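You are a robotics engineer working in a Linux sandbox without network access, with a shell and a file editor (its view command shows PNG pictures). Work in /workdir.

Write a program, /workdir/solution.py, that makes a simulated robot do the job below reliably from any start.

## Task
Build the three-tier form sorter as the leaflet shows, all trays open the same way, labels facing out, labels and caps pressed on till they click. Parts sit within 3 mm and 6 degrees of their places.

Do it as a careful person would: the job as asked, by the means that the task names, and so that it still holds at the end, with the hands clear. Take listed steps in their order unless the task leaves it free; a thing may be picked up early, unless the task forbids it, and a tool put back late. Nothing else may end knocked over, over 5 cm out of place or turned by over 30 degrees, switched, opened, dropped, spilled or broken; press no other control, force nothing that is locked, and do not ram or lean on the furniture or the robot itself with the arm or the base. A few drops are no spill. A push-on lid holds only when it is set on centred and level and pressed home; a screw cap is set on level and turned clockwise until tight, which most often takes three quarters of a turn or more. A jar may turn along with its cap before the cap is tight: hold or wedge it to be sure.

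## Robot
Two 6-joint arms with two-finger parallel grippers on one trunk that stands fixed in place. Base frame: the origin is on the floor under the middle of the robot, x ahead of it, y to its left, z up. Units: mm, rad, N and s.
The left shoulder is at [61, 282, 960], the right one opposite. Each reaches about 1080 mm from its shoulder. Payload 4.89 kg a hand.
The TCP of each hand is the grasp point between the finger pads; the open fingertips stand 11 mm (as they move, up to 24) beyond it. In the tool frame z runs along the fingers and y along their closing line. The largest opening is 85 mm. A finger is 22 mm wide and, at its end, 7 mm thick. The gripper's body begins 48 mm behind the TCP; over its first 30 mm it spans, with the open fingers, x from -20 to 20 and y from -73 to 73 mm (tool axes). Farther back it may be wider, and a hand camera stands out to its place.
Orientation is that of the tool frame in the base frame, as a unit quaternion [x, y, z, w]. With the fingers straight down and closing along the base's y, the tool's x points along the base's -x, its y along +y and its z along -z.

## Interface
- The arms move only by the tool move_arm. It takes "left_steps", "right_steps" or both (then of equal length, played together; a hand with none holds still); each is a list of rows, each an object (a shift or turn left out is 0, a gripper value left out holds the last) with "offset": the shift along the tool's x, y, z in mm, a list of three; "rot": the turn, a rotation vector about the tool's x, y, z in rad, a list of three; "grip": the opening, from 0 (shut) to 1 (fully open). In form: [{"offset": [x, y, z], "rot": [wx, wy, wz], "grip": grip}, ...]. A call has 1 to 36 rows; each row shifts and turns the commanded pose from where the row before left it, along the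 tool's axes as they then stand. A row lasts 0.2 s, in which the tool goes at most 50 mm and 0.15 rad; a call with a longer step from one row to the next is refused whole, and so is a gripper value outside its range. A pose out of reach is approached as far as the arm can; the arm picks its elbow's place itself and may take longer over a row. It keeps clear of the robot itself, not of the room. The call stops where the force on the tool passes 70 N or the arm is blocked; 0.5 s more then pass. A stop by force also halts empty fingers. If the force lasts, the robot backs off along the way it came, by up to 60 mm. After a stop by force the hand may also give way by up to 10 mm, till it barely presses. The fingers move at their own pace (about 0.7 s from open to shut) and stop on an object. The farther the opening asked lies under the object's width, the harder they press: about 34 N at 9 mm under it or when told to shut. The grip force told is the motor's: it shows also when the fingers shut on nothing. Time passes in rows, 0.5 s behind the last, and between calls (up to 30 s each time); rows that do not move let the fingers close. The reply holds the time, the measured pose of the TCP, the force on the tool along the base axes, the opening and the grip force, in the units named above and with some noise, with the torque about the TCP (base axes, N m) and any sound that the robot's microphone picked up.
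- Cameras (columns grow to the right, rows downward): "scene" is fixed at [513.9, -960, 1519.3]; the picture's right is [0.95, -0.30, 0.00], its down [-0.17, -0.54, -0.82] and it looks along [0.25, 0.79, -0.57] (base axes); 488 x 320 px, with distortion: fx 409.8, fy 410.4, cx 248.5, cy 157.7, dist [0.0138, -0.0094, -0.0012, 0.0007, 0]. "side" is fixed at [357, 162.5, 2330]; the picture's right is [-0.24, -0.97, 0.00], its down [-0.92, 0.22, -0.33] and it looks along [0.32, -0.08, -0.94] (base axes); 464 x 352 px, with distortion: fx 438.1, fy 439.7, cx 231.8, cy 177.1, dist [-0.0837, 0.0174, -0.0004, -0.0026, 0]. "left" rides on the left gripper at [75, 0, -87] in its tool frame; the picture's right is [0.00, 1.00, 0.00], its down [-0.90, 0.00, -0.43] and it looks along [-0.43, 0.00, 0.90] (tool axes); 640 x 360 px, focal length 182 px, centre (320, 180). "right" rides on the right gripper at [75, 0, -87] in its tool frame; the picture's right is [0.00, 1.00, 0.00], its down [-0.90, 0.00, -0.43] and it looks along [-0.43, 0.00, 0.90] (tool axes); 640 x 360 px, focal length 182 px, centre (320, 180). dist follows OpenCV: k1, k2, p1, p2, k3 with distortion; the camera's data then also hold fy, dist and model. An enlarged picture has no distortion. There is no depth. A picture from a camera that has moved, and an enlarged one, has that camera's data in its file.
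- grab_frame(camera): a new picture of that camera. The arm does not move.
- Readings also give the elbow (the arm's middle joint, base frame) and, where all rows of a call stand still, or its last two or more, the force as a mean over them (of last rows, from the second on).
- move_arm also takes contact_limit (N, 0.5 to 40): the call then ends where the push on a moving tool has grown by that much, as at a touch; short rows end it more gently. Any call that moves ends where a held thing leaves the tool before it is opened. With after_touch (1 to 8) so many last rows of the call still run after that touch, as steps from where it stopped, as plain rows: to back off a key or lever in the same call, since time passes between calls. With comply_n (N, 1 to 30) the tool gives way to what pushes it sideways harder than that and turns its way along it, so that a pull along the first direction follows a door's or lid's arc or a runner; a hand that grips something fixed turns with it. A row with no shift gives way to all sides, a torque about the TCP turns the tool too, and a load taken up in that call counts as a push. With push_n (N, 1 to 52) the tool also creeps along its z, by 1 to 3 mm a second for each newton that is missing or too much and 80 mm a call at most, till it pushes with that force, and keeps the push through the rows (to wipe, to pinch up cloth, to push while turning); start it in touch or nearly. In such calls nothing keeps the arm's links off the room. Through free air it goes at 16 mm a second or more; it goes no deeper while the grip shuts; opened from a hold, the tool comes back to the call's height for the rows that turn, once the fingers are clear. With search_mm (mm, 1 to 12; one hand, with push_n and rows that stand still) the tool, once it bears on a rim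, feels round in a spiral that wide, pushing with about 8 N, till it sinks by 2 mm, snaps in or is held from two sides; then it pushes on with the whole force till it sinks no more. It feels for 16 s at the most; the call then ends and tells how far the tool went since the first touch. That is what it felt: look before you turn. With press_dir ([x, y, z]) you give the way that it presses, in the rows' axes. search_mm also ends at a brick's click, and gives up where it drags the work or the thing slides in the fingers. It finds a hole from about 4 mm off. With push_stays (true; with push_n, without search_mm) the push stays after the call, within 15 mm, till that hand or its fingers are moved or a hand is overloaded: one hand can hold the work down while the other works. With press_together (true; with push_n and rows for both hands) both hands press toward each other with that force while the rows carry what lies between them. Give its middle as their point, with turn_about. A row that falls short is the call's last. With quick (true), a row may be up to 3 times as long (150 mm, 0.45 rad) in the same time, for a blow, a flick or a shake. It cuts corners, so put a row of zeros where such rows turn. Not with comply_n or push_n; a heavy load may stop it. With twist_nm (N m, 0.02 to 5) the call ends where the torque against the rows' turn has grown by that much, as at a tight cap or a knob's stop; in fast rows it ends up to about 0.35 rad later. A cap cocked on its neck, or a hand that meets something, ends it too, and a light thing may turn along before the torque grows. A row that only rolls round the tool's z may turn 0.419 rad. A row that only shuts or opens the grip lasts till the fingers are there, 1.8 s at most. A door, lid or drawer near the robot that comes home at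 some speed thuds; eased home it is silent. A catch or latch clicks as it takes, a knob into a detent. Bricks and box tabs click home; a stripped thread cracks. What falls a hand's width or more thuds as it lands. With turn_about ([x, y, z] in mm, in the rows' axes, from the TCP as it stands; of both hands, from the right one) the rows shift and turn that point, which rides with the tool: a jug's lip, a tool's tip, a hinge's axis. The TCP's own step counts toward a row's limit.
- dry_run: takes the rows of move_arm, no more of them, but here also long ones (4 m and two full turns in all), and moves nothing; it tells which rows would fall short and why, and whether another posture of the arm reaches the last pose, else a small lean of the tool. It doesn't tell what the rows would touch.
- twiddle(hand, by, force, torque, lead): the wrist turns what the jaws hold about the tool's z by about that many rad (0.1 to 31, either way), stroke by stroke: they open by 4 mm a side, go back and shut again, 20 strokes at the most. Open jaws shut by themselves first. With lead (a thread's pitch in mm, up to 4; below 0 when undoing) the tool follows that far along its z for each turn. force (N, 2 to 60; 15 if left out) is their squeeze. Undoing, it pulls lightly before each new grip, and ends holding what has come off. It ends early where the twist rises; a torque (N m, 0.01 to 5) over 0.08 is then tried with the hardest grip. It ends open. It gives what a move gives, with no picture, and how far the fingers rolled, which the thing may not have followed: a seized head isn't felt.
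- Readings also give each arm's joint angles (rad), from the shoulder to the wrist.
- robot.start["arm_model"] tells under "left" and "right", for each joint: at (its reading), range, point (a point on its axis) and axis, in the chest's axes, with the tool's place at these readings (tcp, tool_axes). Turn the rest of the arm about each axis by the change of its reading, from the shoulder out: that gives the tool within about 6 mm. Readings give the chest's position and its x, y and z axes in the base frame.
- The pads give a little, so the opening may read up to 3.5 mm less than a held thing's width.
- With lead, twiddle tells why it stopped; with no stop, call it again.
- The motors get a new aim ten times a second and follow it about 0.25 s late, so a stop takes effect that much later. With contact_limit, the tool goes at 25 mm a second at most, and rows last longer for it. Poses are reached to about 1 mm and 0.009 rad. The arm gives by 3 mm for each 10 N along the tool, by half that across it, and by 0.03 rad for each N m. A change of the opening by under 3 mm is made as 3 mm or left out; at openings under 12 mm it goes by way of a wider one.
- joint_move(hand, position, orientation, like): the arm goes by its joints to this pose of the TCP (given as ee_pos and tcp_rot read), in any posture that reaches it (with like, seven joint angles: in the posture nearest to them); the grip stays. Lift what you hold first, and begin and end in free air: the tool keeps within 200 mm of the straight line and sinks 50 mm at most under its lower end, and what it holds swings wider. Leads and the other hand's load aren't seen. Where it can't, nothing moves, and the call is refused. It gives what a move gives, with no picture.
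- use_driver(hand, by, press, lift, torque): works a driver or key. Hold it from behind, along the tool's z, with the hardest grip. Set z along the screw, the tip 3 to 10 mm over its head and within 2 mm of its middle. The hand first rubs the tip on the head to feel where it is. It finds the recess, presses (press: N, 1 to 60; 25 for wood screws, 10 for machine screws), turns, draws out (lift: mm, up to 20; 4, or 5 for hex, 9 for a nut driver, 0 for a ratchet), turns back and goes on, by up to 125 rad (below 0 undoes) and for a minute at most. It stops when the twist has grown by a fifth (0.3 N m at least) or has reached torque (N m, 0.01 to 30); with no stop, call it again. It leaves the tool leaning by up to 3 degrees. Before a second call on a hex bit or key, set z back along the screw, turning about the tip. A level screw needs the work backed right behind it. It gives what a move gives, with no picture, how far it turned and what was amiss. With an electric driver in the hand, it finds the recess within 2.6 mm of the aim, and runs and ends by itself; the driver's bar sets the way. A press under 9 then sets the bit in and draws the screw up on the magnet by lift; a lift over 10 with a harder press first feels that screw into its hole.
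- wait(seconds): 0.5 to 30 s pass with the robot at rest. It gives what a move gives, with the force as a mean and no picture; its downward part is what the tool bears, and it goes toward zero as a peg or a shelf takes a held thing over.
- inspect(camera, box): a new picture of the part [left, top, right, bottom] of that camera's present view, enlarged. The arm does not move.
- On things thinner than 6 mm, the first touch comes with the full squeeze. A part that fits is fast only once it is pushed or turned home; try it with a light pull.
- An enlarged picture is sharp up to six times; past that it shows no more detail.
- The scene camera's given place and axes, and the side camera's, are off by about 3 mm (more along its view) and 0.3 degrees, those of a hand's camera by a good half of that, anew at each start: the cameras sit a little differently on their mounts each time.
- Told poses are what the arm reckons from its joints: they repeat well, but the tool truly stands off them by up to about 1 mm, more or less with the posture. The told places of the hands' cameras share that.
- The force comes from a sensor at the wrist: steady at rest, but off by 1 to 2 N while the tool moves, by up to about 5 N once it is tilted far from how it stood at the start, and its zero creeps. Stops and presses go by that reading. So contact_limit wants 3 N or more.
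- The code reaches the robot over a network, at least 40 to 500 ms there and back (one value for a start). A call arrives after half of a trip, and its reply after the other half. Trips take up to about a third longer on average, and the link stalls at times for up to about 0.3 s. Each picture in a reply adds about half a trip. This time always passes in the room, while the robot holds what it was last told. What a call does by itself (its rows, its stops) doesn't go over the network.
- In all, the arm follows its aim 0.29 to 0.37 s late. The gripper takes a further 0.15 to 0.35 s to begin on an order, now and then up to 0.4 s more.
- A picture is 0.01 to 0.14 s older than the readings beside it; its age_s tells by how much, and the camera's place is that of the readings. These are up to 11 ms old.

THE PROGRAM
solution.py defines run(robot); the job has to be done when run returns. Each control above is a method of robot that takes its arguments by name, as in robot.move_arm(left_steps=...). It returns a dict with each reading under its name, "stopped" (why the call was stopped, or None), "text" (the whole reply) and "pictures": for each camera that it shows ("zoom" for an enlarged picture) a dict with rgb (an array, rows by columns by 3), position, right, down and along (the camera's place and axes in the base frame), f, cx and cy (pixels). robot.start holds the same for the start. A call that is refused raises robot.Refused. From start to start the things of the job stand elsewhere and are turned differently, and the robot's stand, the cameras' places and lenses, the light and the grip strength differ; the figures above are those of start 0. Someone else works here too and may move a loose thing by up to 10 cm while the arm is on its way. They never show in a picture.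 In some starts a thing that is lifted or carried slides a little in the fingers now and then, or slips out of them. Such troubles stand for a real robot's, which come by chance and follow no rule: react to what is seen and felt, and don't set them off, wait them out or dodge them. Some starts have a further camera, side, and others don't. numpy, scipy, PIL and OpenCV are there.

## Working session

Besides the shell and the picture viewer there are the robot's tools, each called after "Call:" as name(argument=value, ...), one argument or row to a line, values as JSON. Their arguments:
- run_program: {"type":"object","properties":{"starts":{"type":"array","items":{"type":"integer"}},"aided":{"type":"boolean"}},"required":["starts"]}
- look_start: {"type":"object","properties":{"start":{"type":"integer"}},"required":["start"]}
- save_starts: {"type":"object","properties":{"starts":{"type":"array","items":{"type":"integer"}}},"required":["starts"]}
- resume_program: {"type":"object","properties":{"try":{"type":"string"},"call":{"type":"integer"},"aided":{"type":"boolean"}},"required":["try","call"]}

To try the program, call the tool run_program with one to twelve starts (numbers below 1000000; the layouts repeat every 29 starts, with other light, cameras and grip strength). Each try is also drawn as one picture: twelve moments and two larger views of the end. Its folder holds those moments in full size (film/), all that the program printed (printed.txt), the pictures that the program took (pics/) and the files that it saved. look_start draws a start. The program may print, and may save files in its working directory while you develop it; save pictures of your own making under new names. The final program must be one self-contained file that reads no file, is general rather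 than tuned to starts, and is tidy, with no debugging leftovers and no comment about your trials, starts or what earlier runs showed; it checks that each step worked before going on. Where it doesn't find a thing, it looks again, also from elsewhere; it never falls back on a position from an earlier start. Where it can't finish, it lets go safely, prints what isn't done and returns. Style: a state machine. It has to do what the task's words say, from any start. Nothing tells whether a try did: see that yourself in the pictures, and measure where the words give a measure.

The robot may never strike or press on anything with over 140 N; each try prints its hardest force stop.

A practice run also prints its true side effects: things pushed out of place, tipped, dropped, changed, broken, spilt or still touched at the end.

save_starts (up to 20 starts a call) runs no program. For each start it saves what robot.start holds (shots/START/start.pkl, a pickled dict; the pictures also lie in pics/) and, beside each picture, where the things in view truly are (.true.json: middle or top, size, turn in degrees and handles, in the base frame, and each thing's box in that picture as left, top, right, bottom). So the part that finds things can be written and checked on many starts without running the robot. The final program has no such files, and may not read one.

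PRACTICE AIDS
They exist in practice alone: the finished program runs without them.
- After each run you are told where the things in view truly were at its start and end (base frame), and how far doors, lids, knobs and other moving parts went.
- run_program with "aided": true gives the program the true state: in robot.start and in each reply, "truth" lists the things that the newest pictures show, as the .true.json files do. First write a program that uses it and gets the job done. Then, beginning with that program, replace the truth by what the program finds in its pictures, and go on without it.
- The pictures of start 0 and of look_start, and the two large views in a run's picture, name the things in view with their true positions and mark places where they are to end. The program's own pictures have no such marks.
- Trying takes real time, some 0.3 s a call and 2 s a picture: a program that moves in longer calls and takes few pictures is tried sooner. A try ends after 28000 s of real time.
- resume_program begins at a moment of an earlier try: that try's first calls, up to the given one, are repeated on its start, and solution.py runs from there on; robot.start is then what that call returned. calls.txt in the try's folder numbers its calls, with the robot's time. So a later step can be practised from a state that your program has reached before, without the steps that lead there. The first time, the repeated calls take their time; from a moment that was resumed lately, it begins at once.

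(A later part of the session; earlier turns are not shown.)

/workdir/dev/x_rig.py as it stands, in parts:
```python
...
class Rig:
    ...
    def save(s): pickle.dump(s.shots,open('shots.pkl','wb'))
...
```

```bash
cd /workdir && cmp solution.py old/final_061.py && echo same && cat tmp/end.py && python3 tmp/end.py 061; ls runs | tail -14; ls runs/061_start213 runs/061_start213/film; wc solution.py
```

```text
same
import json,glob,sys,numpy as np
for d in sorted(glob.glob(f'/workdir/runs/{sys.argv[1]}_*')):
    try: T=json.load(open(d+'/end.json'))
    except Exception: continue
    print(d[-8:],' '.join(f"{t['name'].split()[0][:3]}{t['name'].split()[-1][0]}:{t['tilt']}" for t in T if t['tilt']>0) or 'all level', len(T))
059_start205
060_start203
061_start213
061_start214
061_start215
061_start216
061_start217
061_start218
061_start219
061_start220
061_start221
061_start222
061_start223
061_start224
runs/061_start213:
calls.txt
film
film.png
pics
printed.txt
solution.py

runs/061_start213/film:
00_0s.png
01_40s.png
02_80s.png
03_127s.png
04_184s.png
05_259s.png
06_338s.png
07_479s.png
08_679s.png
09_893s.png
10_993s.png
11_1117s.png
  2772  17989 143251 solution.py
```

View /workdir/runs/061_start213/film.png

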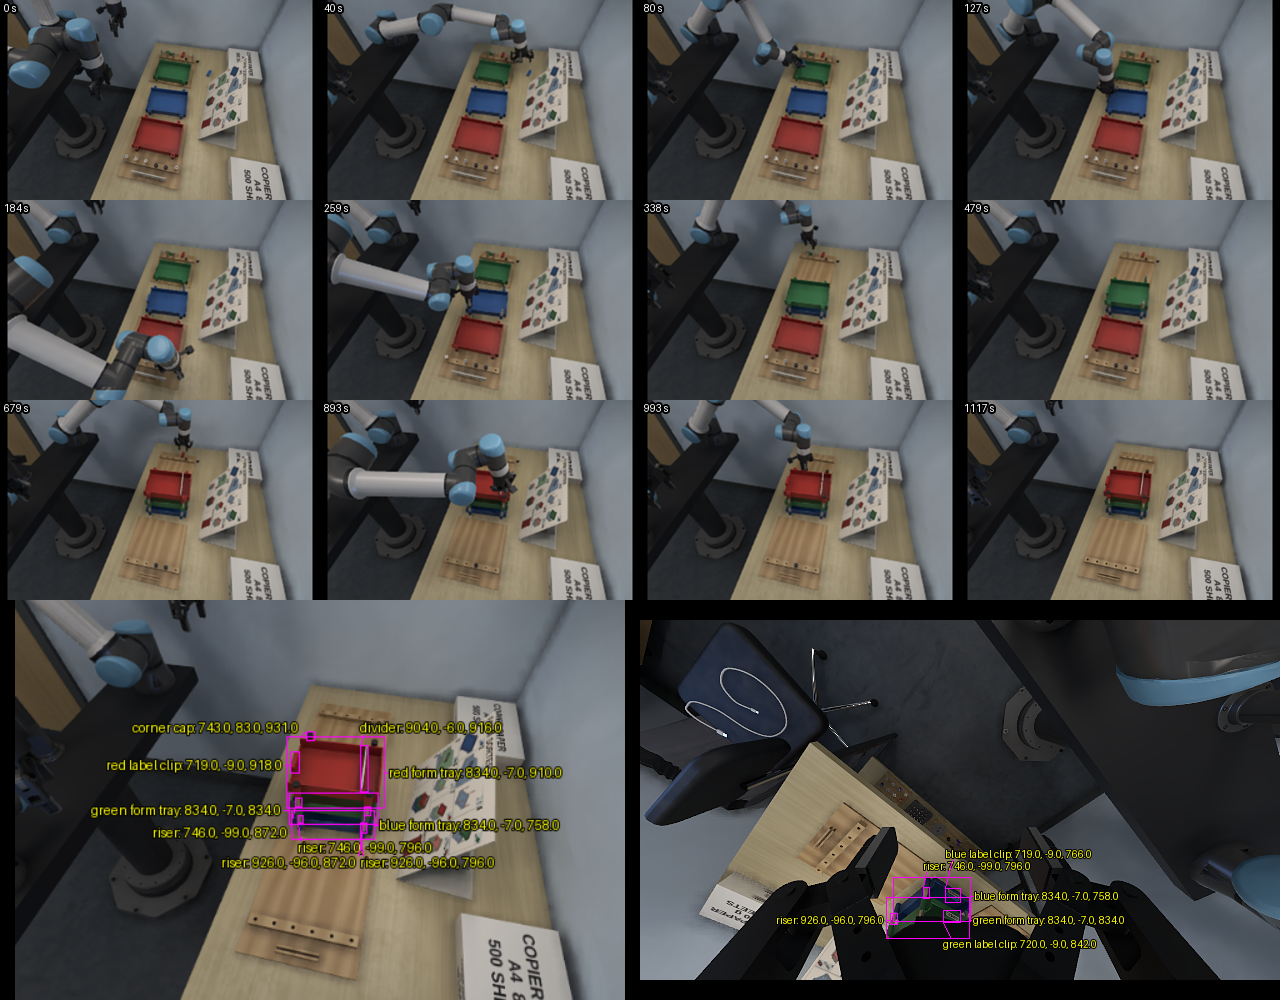

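```bash
cd /workdir && for d in runs/061_*; do echo "== $d"; cat $d/printed.txt | tail -40; done | cut -c1-200 | head -330
```

```text
== runs/061_start213
Done: blue label
Done: rear left riser on the blue tray
Done: rear right riser on the blue tray
Done: front left riser on the blue tray
Done: front right riser on the blue tray
Done: green tray
Done: green label
Done: rear left riser on the green tray
Done: rear right riser on the green tray
Done: front left riser on the green tray
Done: front right riser on the green tray
Done: red tray
Done: divider
Done: red label
Done: rear left cap on the red tray
Done: rear right cap on the red tray
Setback: the left arm fell short: stopped in row 4 (left hand): the held thing left the tool; the commanded pose is now the measured one
The cap has slipped out of the left hand
Done: front left cap on the red tray
Done: front right cap on the red tray
The sorter is built.
== runs/061_start214
Done: blue label
Done: rear left riser on the blue tray
Done: rear right riser on the blue tray
Done: front left riser on the blue tray
Done: front right riser on the blue tray
Done: green tray
Done: green label
Done: rear left riser on the green tray
Done: rear right riser on the green tray
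Done: front left riser on the green tray
Done: front right riser on the green tray
Done: red tray
Setback: the divider does not go in
Done: divider
Done: red label
Done: rear left cap on the red tray
Done: rear right cap on the red tray
Done: front left cap on the red tray
Done: front right cap on the red tray
The sorter is built.
== runs/061_start215
Done: blue label
Done: rear left riser on the blue tray
Done: rear right riser on the blue tray
Done: front left riser on the blue tray
Done: front right riser on the blue tray
Done: green tray
Done: green label
Done: rear left riser on the green tray
Done: rear right riser on the green tray
Done: front left riser on the green tray
Done: front right riser on the green tray
Done: red tray
Done: divider
Done: red label
Done: rear left cap on the red tray
Done: rear right cap on the red tray
Setback: the left arm fell short: stopped in row 16 (left hand): the held thing left the tool; the commanded pose is now the measured one
The cap has slipped out of the left hand
Done: front left cap on the red tray
Done: front right cap on the red tray
The sorter is built.
== runs/061_start216
Done: blue label
Done: rear left riser on the blue tray
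Done: rear right riser on the blue tray
Done: front left riser on the blue tray
Done: front right riser on the blue tray
Done: green tray
Done: green label
Done: rear left riser on the green tray
Done: rear right riser on the green tray
Done: front left riser on the green tray
Done: front right riser on the green tray
Done: red tray
Done: divider
Done: red label
Done: rear left cap on the red tray
Done: rear right cap on the red tray
Done: front left cap on the red tray
Done: front right cap on the red tray
The sorter is built.
== runs/061_start217
Done: blue label
Done: rear left riser on the blue tray
Done: rear right riser on the blue tray
Done: front left riser on the blue tray
Done: front right riser on the blue tray
Done: green tray
Done: green label
Done: rear left riser on the green tray
Done: rear right riser on the green tray
Done: front left riser on the green tray
Done: front right riser on the green tray
Done: red tray
Done: divider
Setback: the red label does not go in
Done: red label
Done: rear left cap on the red tray
Done: rear right cap on the red tray
Setback: the cap was not gripped as meant
Done: front left cap on the red tray
Done: front right cap on the red tray
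The sorter is built.
== runs/061_start218
Setback: the blue label does not go in
Done: blue label
Done: rear left riser on the blue tray
Done: rear right riser on the blue tray
Done: front left riser on the blue tray
Done: front right riser on the blue tray
Done: green tray
Setback: the left arm finds no free way
Done: green label
Done: rear left riser on the green tray
Done: rear right riser on the green tray
Done: front left riser on the green tray
Done: front right riser on the green tray
Done: red tray
Done: divider
Done: red label
Done: rear left cap on the red tray
Done: rear right cap on the red tray
Done: front left cap on the red tray
Done: front right cap on the red tray
The sorter is built.
== runs/061_start219
Done: blue label
Done: rear left riser on the blue tray
Done: rear right riser on the blue tray
Done: front left riser on the blue tray
Done: front right riser on the blue tray
Done: green tray
Setback: the green label is not where it was
Done: green label
Done: rear left riser on the green tray
Done: rear right riser on the green tray
Done: front left riser on the green tray
Done: front right riser on the green tray
Done: red tray
Done: divider
Done: red label
Done: rear left cap on the red tray
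Done: rear right cap on the red tray
Done: front left cap on the red tray
Done: front right cap on the red tray
The sorter is built.
== runs/061_start220
Done: blue label
Done: rear left riser on the blue tray
Done: rear right riser on the blue tray
Done: front left riser on the blue tray
Done: front right riser on the blue tray
Done: green tray
Done: green label
Done: rear left riser on the green tray
Done: rear right riser on the green tray
Done: front left riser on the green tray
Done: front right riser on the green tray
Done: red tray
Done: divider
Done: red label
Done: rear left cap on the red tray
Done: rear right cap on the red tray
Done: front left cap on the red tray
Done: front right cap on the red tray
The sorter is built.
== runs/061_start221
Done: blue label
Done: rear left riser on the blue tray
Done: rear right riser on the blue tray
Done: front left riser on the blue tray
Done: front right riser on the blue tray
Done: green tray
Done: green label
Done: rear left riser on the green tray
Done: rear right riser on the green tray
Done: front left riser on the green tray
Done: front right riser on the green tray
Done: red tray
Done: divider
Done: red label
Done: rear left cap on the red tray
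Done: rear right cap on the red tray
Done: front left cap on the red tray
Done: front right cap on the red tray
The sorter is built.
== runs/061_start222
Setback: the blue label does not go in
Done: blue label
Done: rear left riser on the blue tray
Done: rear right riser on the blue tray
Done: front left riser on the blue tray
Done: front right riser on the blue tray
Done: green tray
Done: green label
Done: rear left riser on the green tray
Done: rear right riser on the green tray
Done: front left riser on the green tray
Done: front right riser on the green tray
Done: red tray
Done: divider
Done: red label
Setback: the left arm fell short: stopped in row 7 (left hand): the held thing left the tool; the commanded pose is now the measured one
The cap has slipped out of the left hand
Done: rear left cap on the red tray
Done: rear right cap on the red tray
Done: front left cap on the red tray
Done: front right cap on the red tray
The sorter is built.
== runs/061_start223
Done: blue label
Done: rear left riser on the blue tray
Done: rear right riser on the blue tray
Done: front left riser on the blue tray
Done: front right riser on the blue tray
Done: green tray
Done: green label
Done: rear left riser on the green tray
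Done: rear right riser on the green tray
Done: front left riser on the green tray
Done: front right riser on the green tray
Done: red tray
Done: divider
Done: red label
Done: rear left cap on the red tray
Done: rear right cap on the red tray
Done: front left cap on the red tray
Done: front right cap on the red tray
The sorter is built.
== runs/061_start224
Done: blue label
Done: rear left riser on the blue tray
Done: rear right riser on the blue tray
Done: front left riser on the blue tray
Done: front right riser on the blue tray
Done: green tray
Setback: the left arm fell short: stopped in row 10 (left hand): the held thing left the tool; the commanded pose is now the measured one
The green label has slipped out of the left hand
Done: green label
Done: rear left riser on the green tray
Done: rear right riser on the green tray
Done: front left riser on the green tray
Done: front right riser on the green tray
Done: red tray
Done: divider
Done: red label
Done: rear left cap on the red tray
Done: rear right cap on the red tray
Done: front left cap on the red tray
Done: front right cap on the red tray
The sorter is built.
```

```bash
cd /workdir && for d in runs/061_*; do echo "$d: $(ls $d/pics/*.png | wc -l) $(ls $d/pics/*.png | sort | tail -6 | xargs -n1 basename | tr '\n' ' ')"; done; tail -25 runs/061_start213/calls.txt | cut -c1-220; for d in runs/061_*; do echo "$d clicks: $(grep -ci click $d/calls.txt) thuds: $(grep -ci thud $d/calls.txt)"; done
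```

```text
runs/061_start213: 174 598_zoom.png 608_left.png 609_right.png 610_zoom.png 611_zoom.png 614_zoom.png 
runs/061_start214: 165 541_right.png 542_zoom.png 548_zoom.png 558_left.png 559_right.png 560_zoom.png 
runs/061_start215: 184 611_zoom.png 620_left.png 621_right.png 622_zoom.png 623_zoom.png 626_zoom.png 
runs/061_start216: 178 598_zoom.png 607_left.png 608_right.png 609_zoom.png 610_zoom.png 613_zoom.png 
runs/061_start217: 195 651_zoom.png 662_left.png 663_right.png 664_zoom.png 665_zoom.png 668_zoom.png 
runs/061_start218: 201 674_left.png 675_zoom.png 680_zoom.png 690_left.png 691_right.png 692_zoom.png 
runs/061_start219: 203 705_right.png 706_zoom.png 712_zoom.png 722_left.png 723_right.png 724_zoom.png 
runs/061_start220: 173 565_right.png 566_zoom.png 571_zoom.png 581_left.png 582_right.png 583_zoom.png 
runs/061_start221: 179 584_zoom.png 594_left.png 595_right.png 596_zoom.png 597_zoom.png 600_zoom.png 
runs/061_start222: 211 664_zoom.png 674_left.png 675_right.png 676_zoom.png 677_zoom.png 680_zoom.png 
runs/061_start223: 182 587_zoom.png 598_left.png 599_right.png 600_zoom.png 601_zoom.png 604_zoom.png 
runs/061_start224: 203 681_zoom.png 692_left.png 693_right.png 694_zoom.png 695_zoom.png 698_zoom.png 
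538 1077.6 s inspect
539 1079.2 s move_arm
540 1079.3 s grab_frame
541 1079.6 s inspect
542 1081.1 s move_arm
543 1082.5 s move_arm
544 1084.0 s move_arm
545 1085.6 s move_arm
546 1085.8 s inspect
547 1087.2 s move_arm
548 1088.2 s move_arm
549 1090.5 s move_arm
550 1092.3 s move_arm
551 1093.9 s move_arm
552 1095.1 s move_arm
553 1099.8 s move_arm
554 1103.4 s move_arm
555 1103.6 s grab_frame
556 1103.8 s grab_frame
557 1106.6 s inspect
558 1106.9 s inspect
559 1109.8 s move_arm
560 1112.8 s move_arm
561 1113.0 s inspect
562 1117.4 s move_arm
runs/061_start213 clicks: 0 thuds: 0
runs/061_start214 clicks: 0 thuds: 0
runs/061_start215 clicks: 0 thuds: 0
runs/061_start216 clicks: 0 thuds: 0
runs/061_start217 clicks: 0 thuds: 0
runs/061_start218 clicks: 0 thuds: 0
runs/061_start219 clicks: 0 thuds: 0
runs/061_start220 clicks: 0 thuds: 0
runs/061_start221 clicks: 0 thuds: 0
runs/061_start222 clicks: 0 thuds: 0
runs/061_start223 clicks: 0 thuds: 0
runs/061_start224 clicks: 0 thuds: 0
```

```bash
cd /workdir && grep -nE "open\(|truth|pickle|imwrite|\.save\(|np\.load|import " solution.py; sed -n 1,30p solution.py; tail -170 solution.py
```

```text
11:import collections
12:import contextlib
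13:import functools
14:import itertools
15:import math
17:import cv2
18:import numpy as np
19:from scipy import ndimage
20:from scipy.spatial.transform import Rotation
"""Builds the three-tier form sorter that the leaflet shows. Units: mm, rad, N.

The Builder is a state machine. After a survey of the bench it goes through these states for each
step of the leaflet:

    choose -> fetch -> carry -> line_up -> insert -> check -> press -> tick

A step that does not work out raises a Setback, which leads to recover, and in the end to give_up.
Things are found with the hands' cameras, by fitting their shapes to the edges in the pictures.
"""
import collections
import contextlib
import functools
import itertools
import math

import cv2
import numpy as np
from scipy import ndimage
from scipy.spatial.transform import Rotation

X, Y, Z = np.eye(3)
HANDS = ("left", "right")
DOWN = np.diag([-1.0, 1.0, -1.0])


class Setback(Exception):
    """A step did not work out; it may be tried again after a new look."""


        part, arm, entry = self.part, self.move.arm, self.part.kind.entry
        nudge = self.place[:3, :3] @ NUDGES[self.count["tries"] % len(NUDGES)]
        tool, may_pivot = shifted(self.place, nudge) @ arm.hold, part is self.bench.divider

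        def height():
            return arm.pose[2, 3] - tool[2, 3]

        touched = arm.feel(shifted(tool, Z * (entry + 3)), 6)
        touched = touched or arm.feel(shifted(tool, -8 * Z), 5)
        if touched and part.shape.round and entry - 4.5 < height() < entry + 2:
            arm.push(10, 3, search_mm=3)
        if not arm.clicked and not (touched and height() < (entry / 3 if may_pivot else entry - 2.5)):
            arm.rise(entry + 25 - height())
            raise Setback(f"the {part.name} does not go in")
        self.felt_home = abs(height()) < 2.5 and not may_pivot
        self.let_go(arm)
        part.pose = self.place
        return self.check

    def lay_out(self):
        """Takes the load to where it can be let go: into the open, or a large or tall part back to its rack."""
        part, arm = self.part, self.move.arm
        self.place = None
        if part.shape.size > 50:
            self.place = self.planner.placing(arm, [part.homes.get("rack", self.origin)])
        elif part in self.bench.risers and abs(self.origin[2, 2]) > 0.95:
            self.place = self.planner.placing(arm, [self.origin])
        for like in (self.origin, part.pose):
            if self.place is None:
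                self.place = self.planner.laying(arm, like)
        if self.place is None:
            raise Setback(f"no room is found for the {part.name}")
        self.planner.misses.append(self.move.pick)
        self.move = self.move._replace(place=None, final=False)
        self.eyes.bring(arm, shifted(self.place, Z * HOVER) @ arm.hold)
        return self.set_down

    def set_down(self):
        """Lowers the part till it bears, and lets go."""
        part, arm = self.part, self.move.arm
        tool, rough = self.place @ arm.hold, self.move.place is None
        touched = not rough and arm.feel(shifted(tool, 4 * Z), 6)
        touched = touched or arm.feel(shifted(tool, -12 * Z), 4)
        exact = not rough and gap_between(arm.pose, tool)[0] < 3
        self.let_go(arm)
        part.laid_out, part.last_seen = True, part.pose[:3, 3]
        if exact:
            part.pose = self.place
        part.sure = exact and not part.shape.round
        return self.choose

    def let_go(self, arm):
        """Opens the fingers and draws them up. A part may still click home meanwhile."""
        part = arm.release()
        arm.grip(arm.opening + self.planner.spare(arm.pose, arm.opening, self.bench.obstacles(part), 16))
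        arm.go(raised(arm.pose, HOVER))
        part.clicked |= arm.clicked

    def check(self):
        """Looks whether the part sits in its seat."""
        part, goal = self.part, self.bench.goal(self.todo[0])
        arm = min(self.arms, key=lambda each: gap_between(each.pose, goal)[0])
        found = self.eyes.refit(part, [self.eyes.close_view(arm, part)], (1.5, 1.5, 2.5, 0.03, 0.03, 0.02))
        part.pose = part.pose if found is None else found
        if not part.clicked and (found is None or not self.in_seat(part, goal)):
            part.sure = False
            raise Setback(f"the {part.name} is not seen in its seat")
        if part in self.bench.labels + self.bench.caps:
            return self.tick if part.clicked else self.press
        return self.tick if self.felt_home and part.offsets(goal)[:, 2].max() < 4.5 else self.press

    def touch(self, arm, tool, deeper):
        """Lowers the shut fingertips to a pose and a little deeper; tells whether they met something."""
        self.eyes.park(self.planner.other(arm))
        self.eyes.bring(arm, shifted(tool, 30 * Z), 0)
        arm.grip(0)
        arm.clicked = False
        return arm.feel(shifted(tool, -deeper * Z), 4)

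    def press(self):
        """Presses the part home with the shut fingertips: a label or a cap ever harder, till it clicks."""
        part, goal = self.part, self.bench.goal(self.todo[0])
        clicks = part in self.bench.labels + self.bench.caps
        self.count["moves"] += 1
        if self.count["moves"] > MOST_MOVES + 3:
            return self.give_up
        corners = [(x, y, 0) for x, y in HOLES] if part in self.bench.trays else [(0, 0, 0)]
        corner = max(corners, key=lambda each: apply(part.pose, each)[2])
        top = apply(goal, corner) + Z * part.shape.most[2]
        found = self.planner.pressing(top, self.bench.obstacles(part))
        if found is None:
            raise Setback(f"no way is found to press the {part.name}")
        arm, tool = found
        touched = self.touch(arm, tool, 8)
        for force in CLICK_FORCES if clicks else SEATING_FORCES:
            if touched and not arm.clicked and not part.clicked:
                arm.push(force, 5)
        self.felt_home = touched and arm.pose[2, 3] - tool[2, 3] < 2.5
        arm.go(shifted(tool, HOVER * Z))
        part.clicked |= arm.clicked
        if not (part.clicked if clicks else self.felt_home):
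            part.sure = False
            raise Setback(f"the {part.name} does not {'click' if clicks else 'go home'}")
        part.pose = goal
        return self.tick if clicks else self.check

    def tick(self):
        step = self.todo.pop(0)
        self.part.pose, self.part.seat = self.bench.goal(step), step.seat
        self.done.append((step, self.part))
        self.count.clear()
        self.eyes.duds = []
        print(f"Done: {step.name}")
        return self.choose

    def recover(self):
        """Takes stock after a setback and goes on from how things stand."""
        if self.bench.trays[0].seat is None:
            return self.survey
        for arm in self.arms:
            if arm.load is not None:
                arm.grip(0)
                if arm.opening < 1.5:
                    part = arm.release()
                    print(f"The {part.name} has slipped out of the {arm.hand} hand")
                    part.last_seen, part.laid_out, self.count["searches"] = part.pose[:3, 3], False, 0
                    part.lose()
                    arm.rise(80)
            if np.linalg.norm(arm.force) > 12:
                arm.rise(30)
        self.count["tries"] += 1
        self.count["audits"] = 0
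        if self.move is None or self.move.arm.load is None:
            part = self.part
            small = part is not None and part.pose is not None and part.seat is None and part.shape.size < 50
            if small and self.count["setbacks"] == MOST_SETBACKS // 2:
                self.eyes.doubt(part)
            self.eyes.review(self.count["setbacks"] - 1)
            return self.choose
        if self.count["tries"] == 2:
            self.eyes.review(self.count["setbacks"] - 1)
        if self.move.place is None:
            return self.hand_over if self.part is self.bench.divider and self.count["tries"] < 3 else self.lay_out
        return self.carry if self.count["tries"] < len(NUDGES) else self.lay_out

    def finish(self):
        for arm in self.arms:
            self.eyes.park(arm)
        print("The sorter is built.")

    def give_up(self):
        """Puts down what is held, takes the hands away and tells what is left to do."""
        regardless = contextlib.suppress(*self.setbacks)
        for arm in self.arms:
            with regardless:
                if arm.load is not None:
                    self.lay_out()
                    self.set_down()
            with regardless:
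                if arm.load is not None:
                    arm.feel(shifted(arm.pose, (TABLE_HEIGHT - arm.pose[2, 3]) * Z), 4)
                    self.let_go(arm)
        for arm in self.arms:
            with regardless:
                self.eyes.park(arm)
        print("Not done:", ", ".join(step.name for step in self.todo) or "the hands are not clear")


def run(robot):
    Builder(robot).run()
```

```bash
cd /workdir && cat > tmp/endsheet.py <<'E'
import glob,sys
from PIL import Image,ImageDraw
ds=sorted(glob.glob('runs/061_*'))
S=Image.new('RGB',(4*480,3*420))
T=Image.new('RGB',(4*480,3*400))
for i,d in enumerate(ds):
    zs=sorted(glob.glob(d+'/pics/*.png'))
    k=max(j for j,p in enumerate(zs) if p.endswith('right.png'))
    im=Image.open(zs[k+1]).convert('RGB'); im.thumbnail((480,420))
    S.paste(im,((i%4)*480,(i//4)*420)); ImageDraw.Draw(S).text(((i%4)*480+4,(i//4)*420+4),d[-3:],fill='yellow')
    f=Image.open(d+'/film.png').convert('RGB').crop((0,600,640,1000)); f=f.resize((640,400)).crop((80,0,560,400))
    T.paste(f,((i%4)*480,(i//4)*400)); ImageDraw.Draw(T).text(((i%4)*480+4,(i//4)*400+4),d[-3:],fill='white')
S.save('tmp/end061_zoom.png'); T.save('tmp/end061_scene.png')
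E
python3 tmp/endsheet.py
```

```text
(no output)
```

View /workdir/tmp/end061_zoom.png

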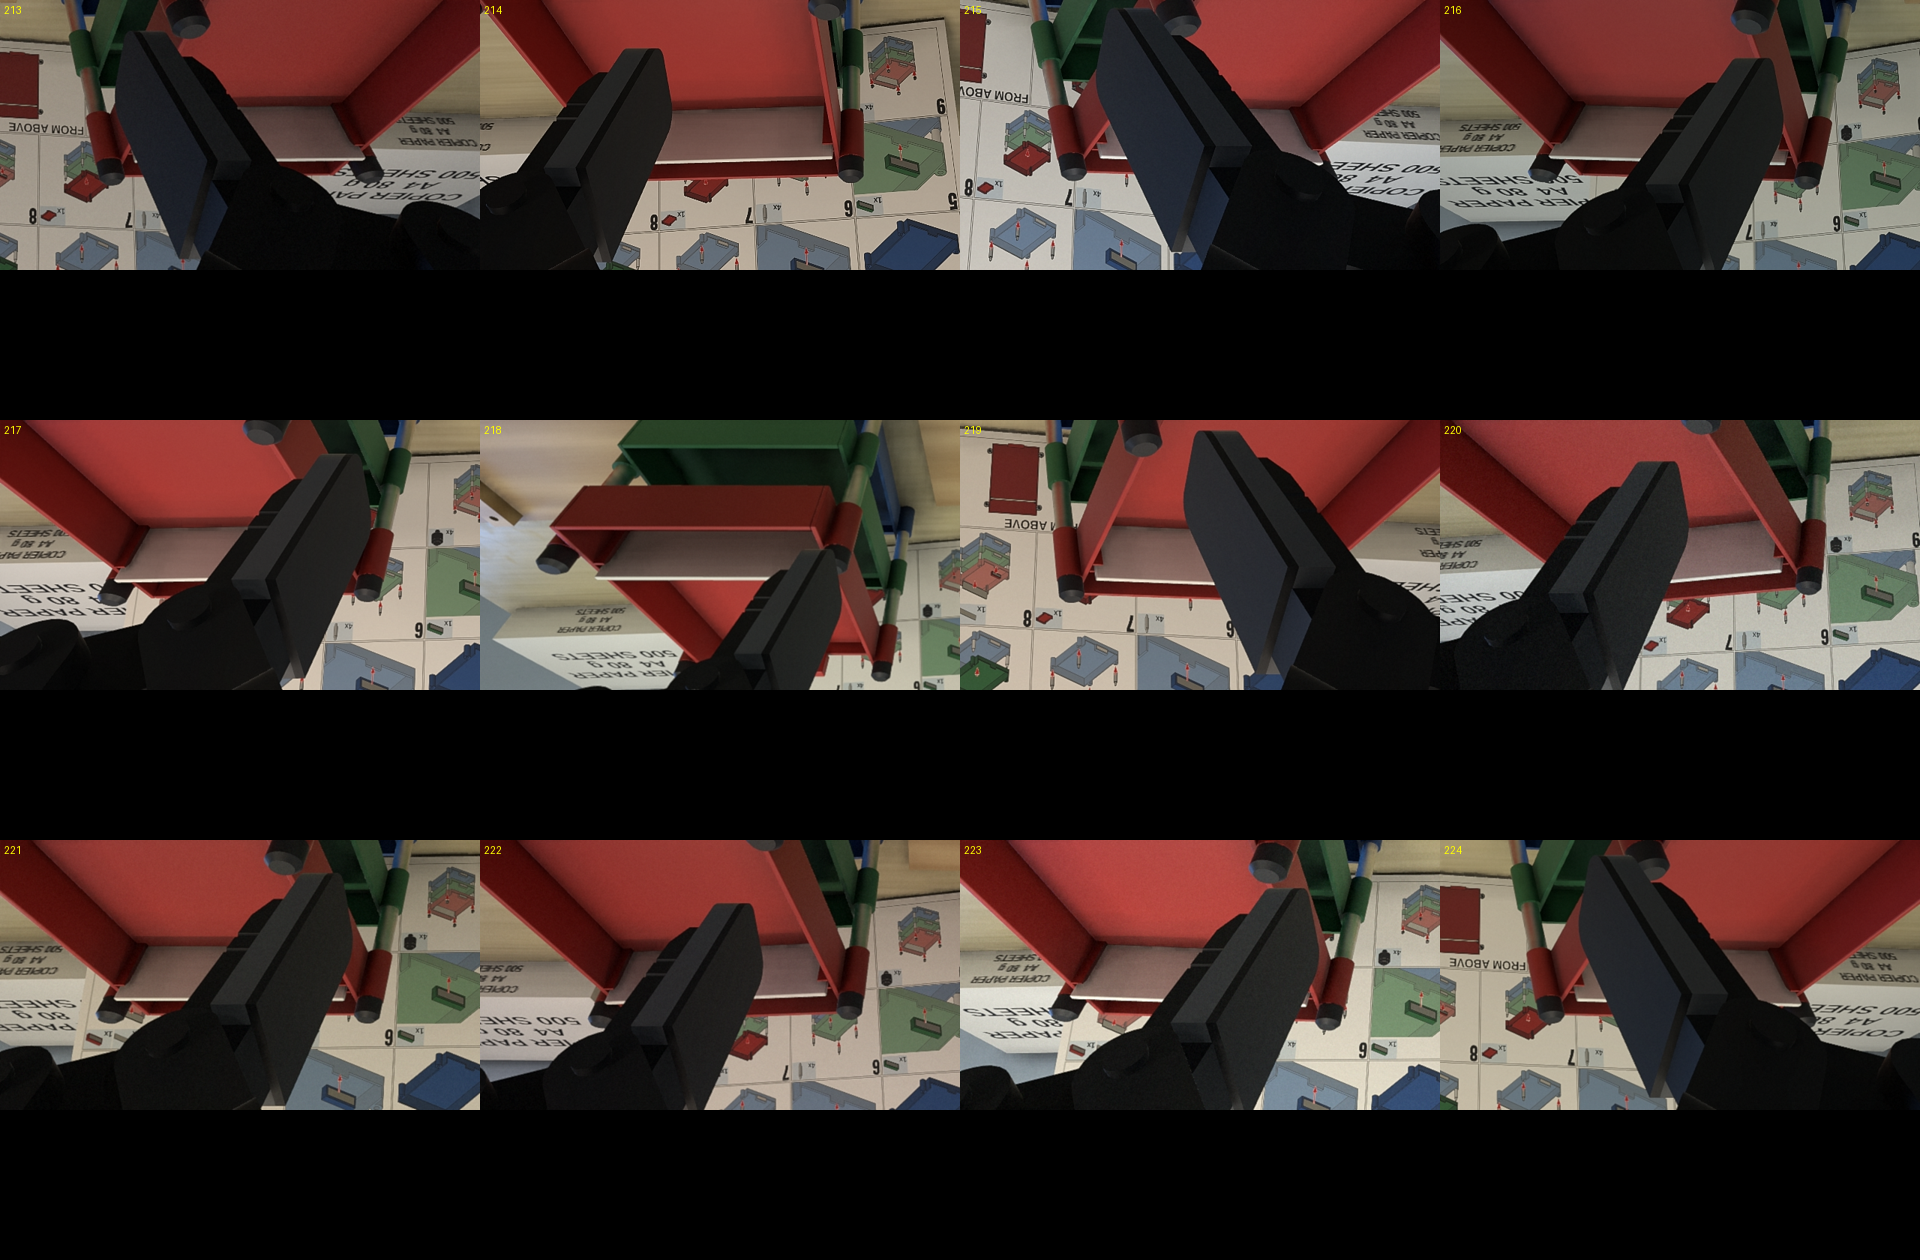

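View /workdir/tmp/end061_scene.png

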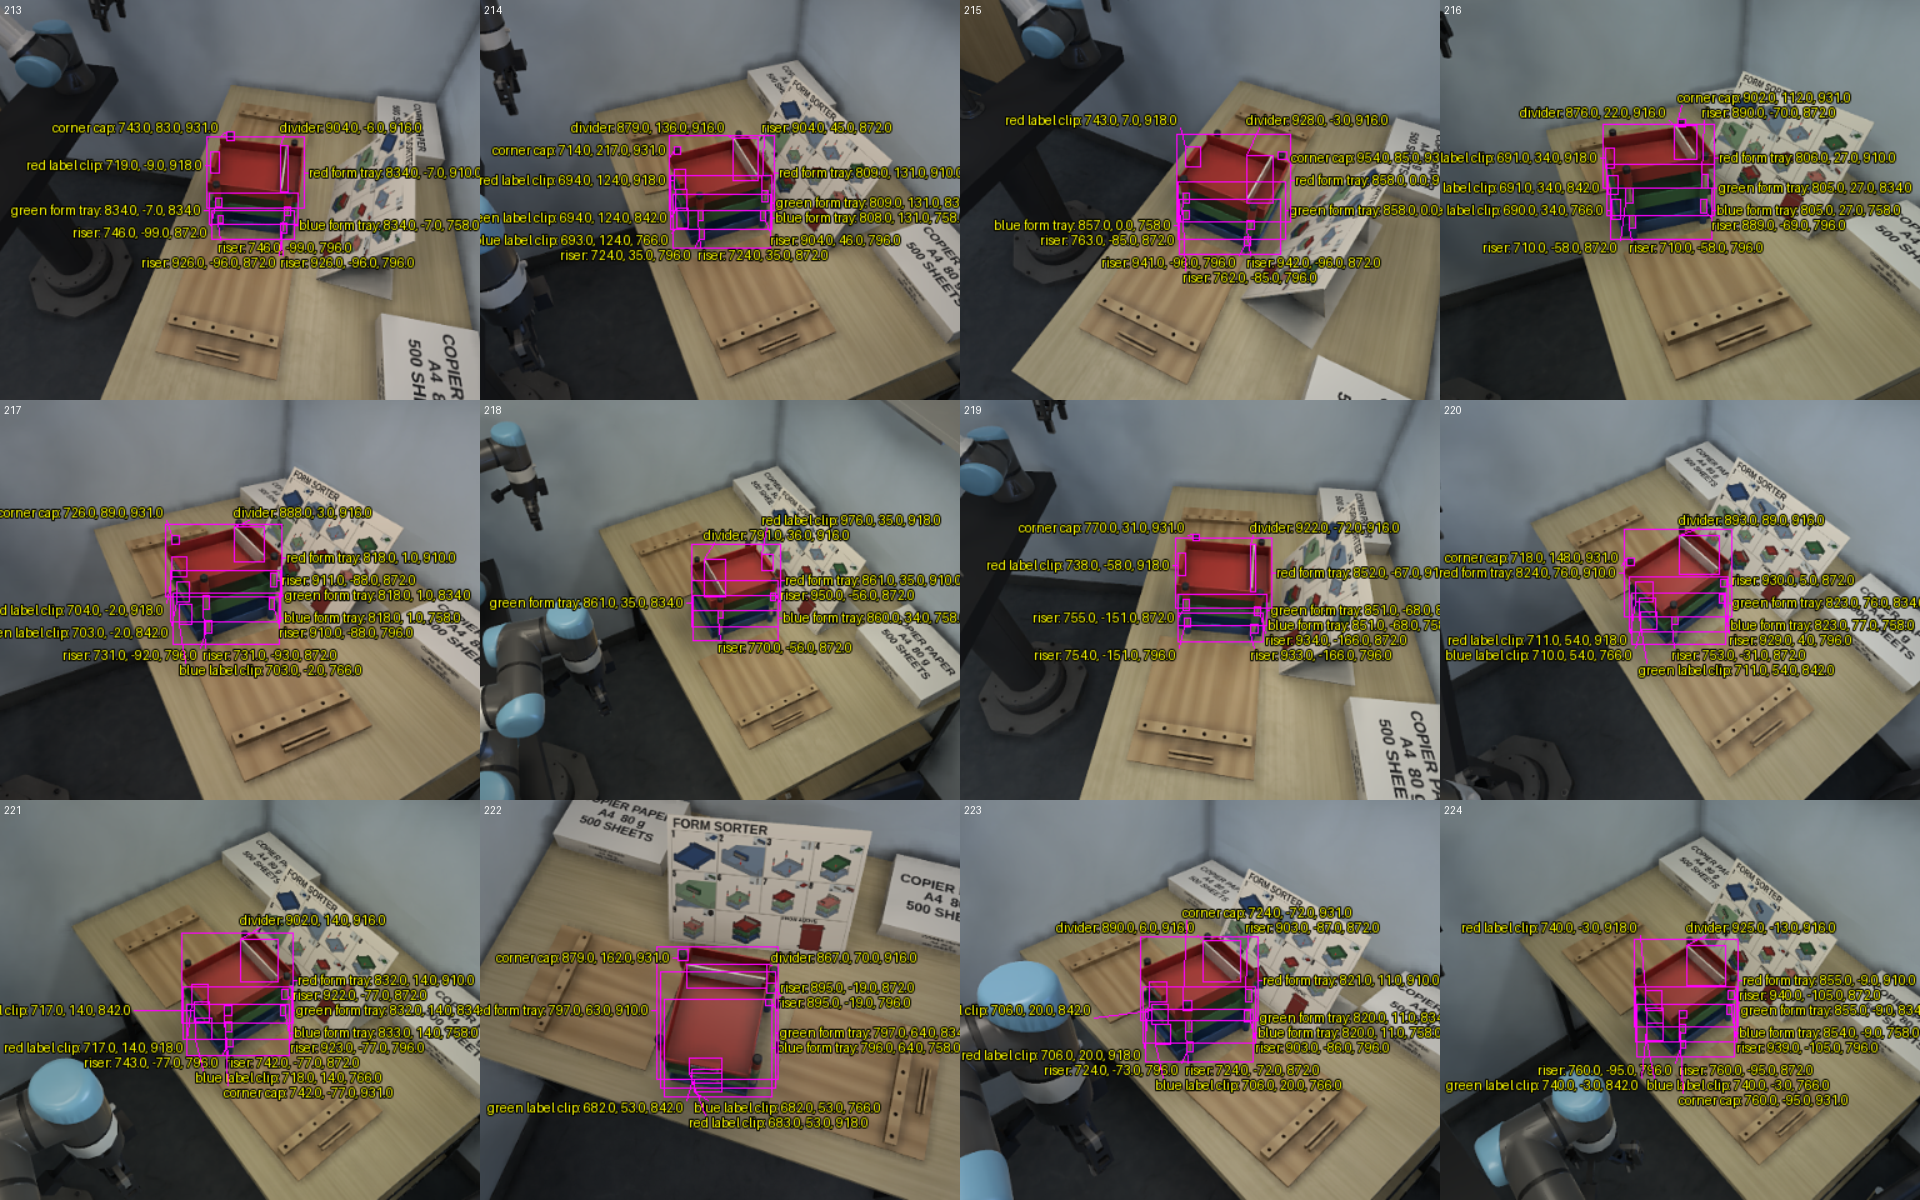

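```bash
cd /workdir && cat > tmp/endsheet2.py <<'E'
import glob,numpy as np
from PIL import Image,ImageDraw
from scipy import ndimage
ds=sorted(glob.glob('runs/061_*'))
S=Image.new('RGB',(4*450,3*450))
for i,d in enumerate(ds):
    im=Image.open(sorted(glob.glob(d+'/film/*.png'))[-1]).convert('RGB')
    a=np.asarray(im).astype(float)
    m=(a[...,0]>1.9*a[...,1])&(a[...,0]>1.9*a[...,2])&(a[...,0]>45)
    l,n=ndimage.label(m); k=1+np.argmax(ndimage.sum(m,l,range(1,n+1)))
    ys,xs=np.nonzero(l==k); cx,cy=xs.mean(),ys.mean()+8; r=max(np.ptp(xs),np.ptp(ys))*0.8
    c=im.crop((int(cx-r),int(cy-r),int(cx+r),int(cy+r))).resize((450,450),Image.LANCZOS)
    c=c.point(lambda v:255*(v/255)**0.7)
    S.paste(c,((i%4)*450,(i//4)*450)); ImageDraw.Draw(S).text(((i%4)*450+4,(i//4)*450+4),d[-3:],fill='yellow')
S.save('tmp/end061_clean.png')
E
python3 tmp/endsheet2.py; cmp solution.py runs/061_start224/solution.py && echo "solution.py is the version that ran"
```

```text
solution.py is the version that ran
```

View /workdir/tmp/end061_clean.png

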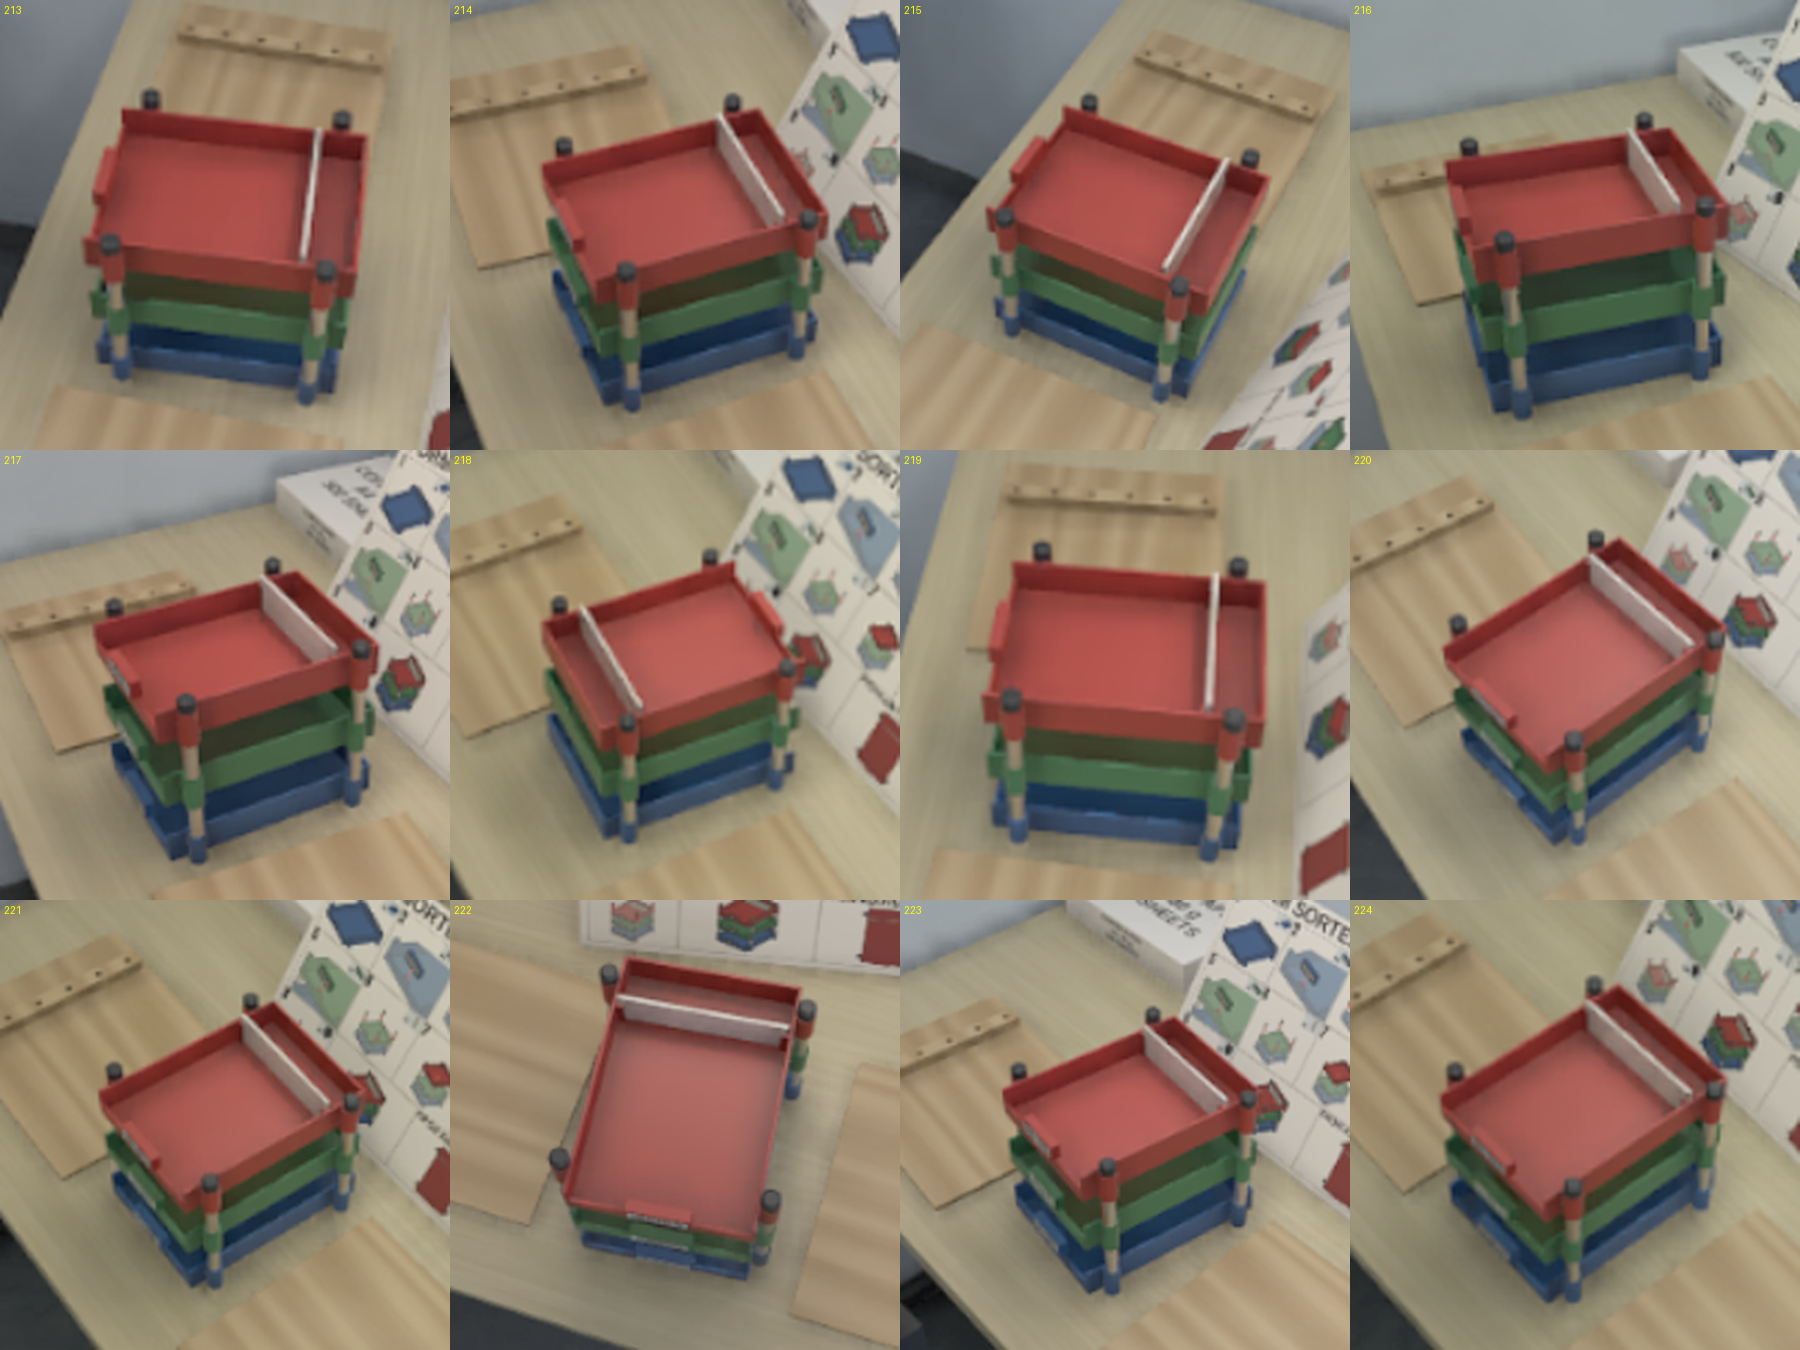

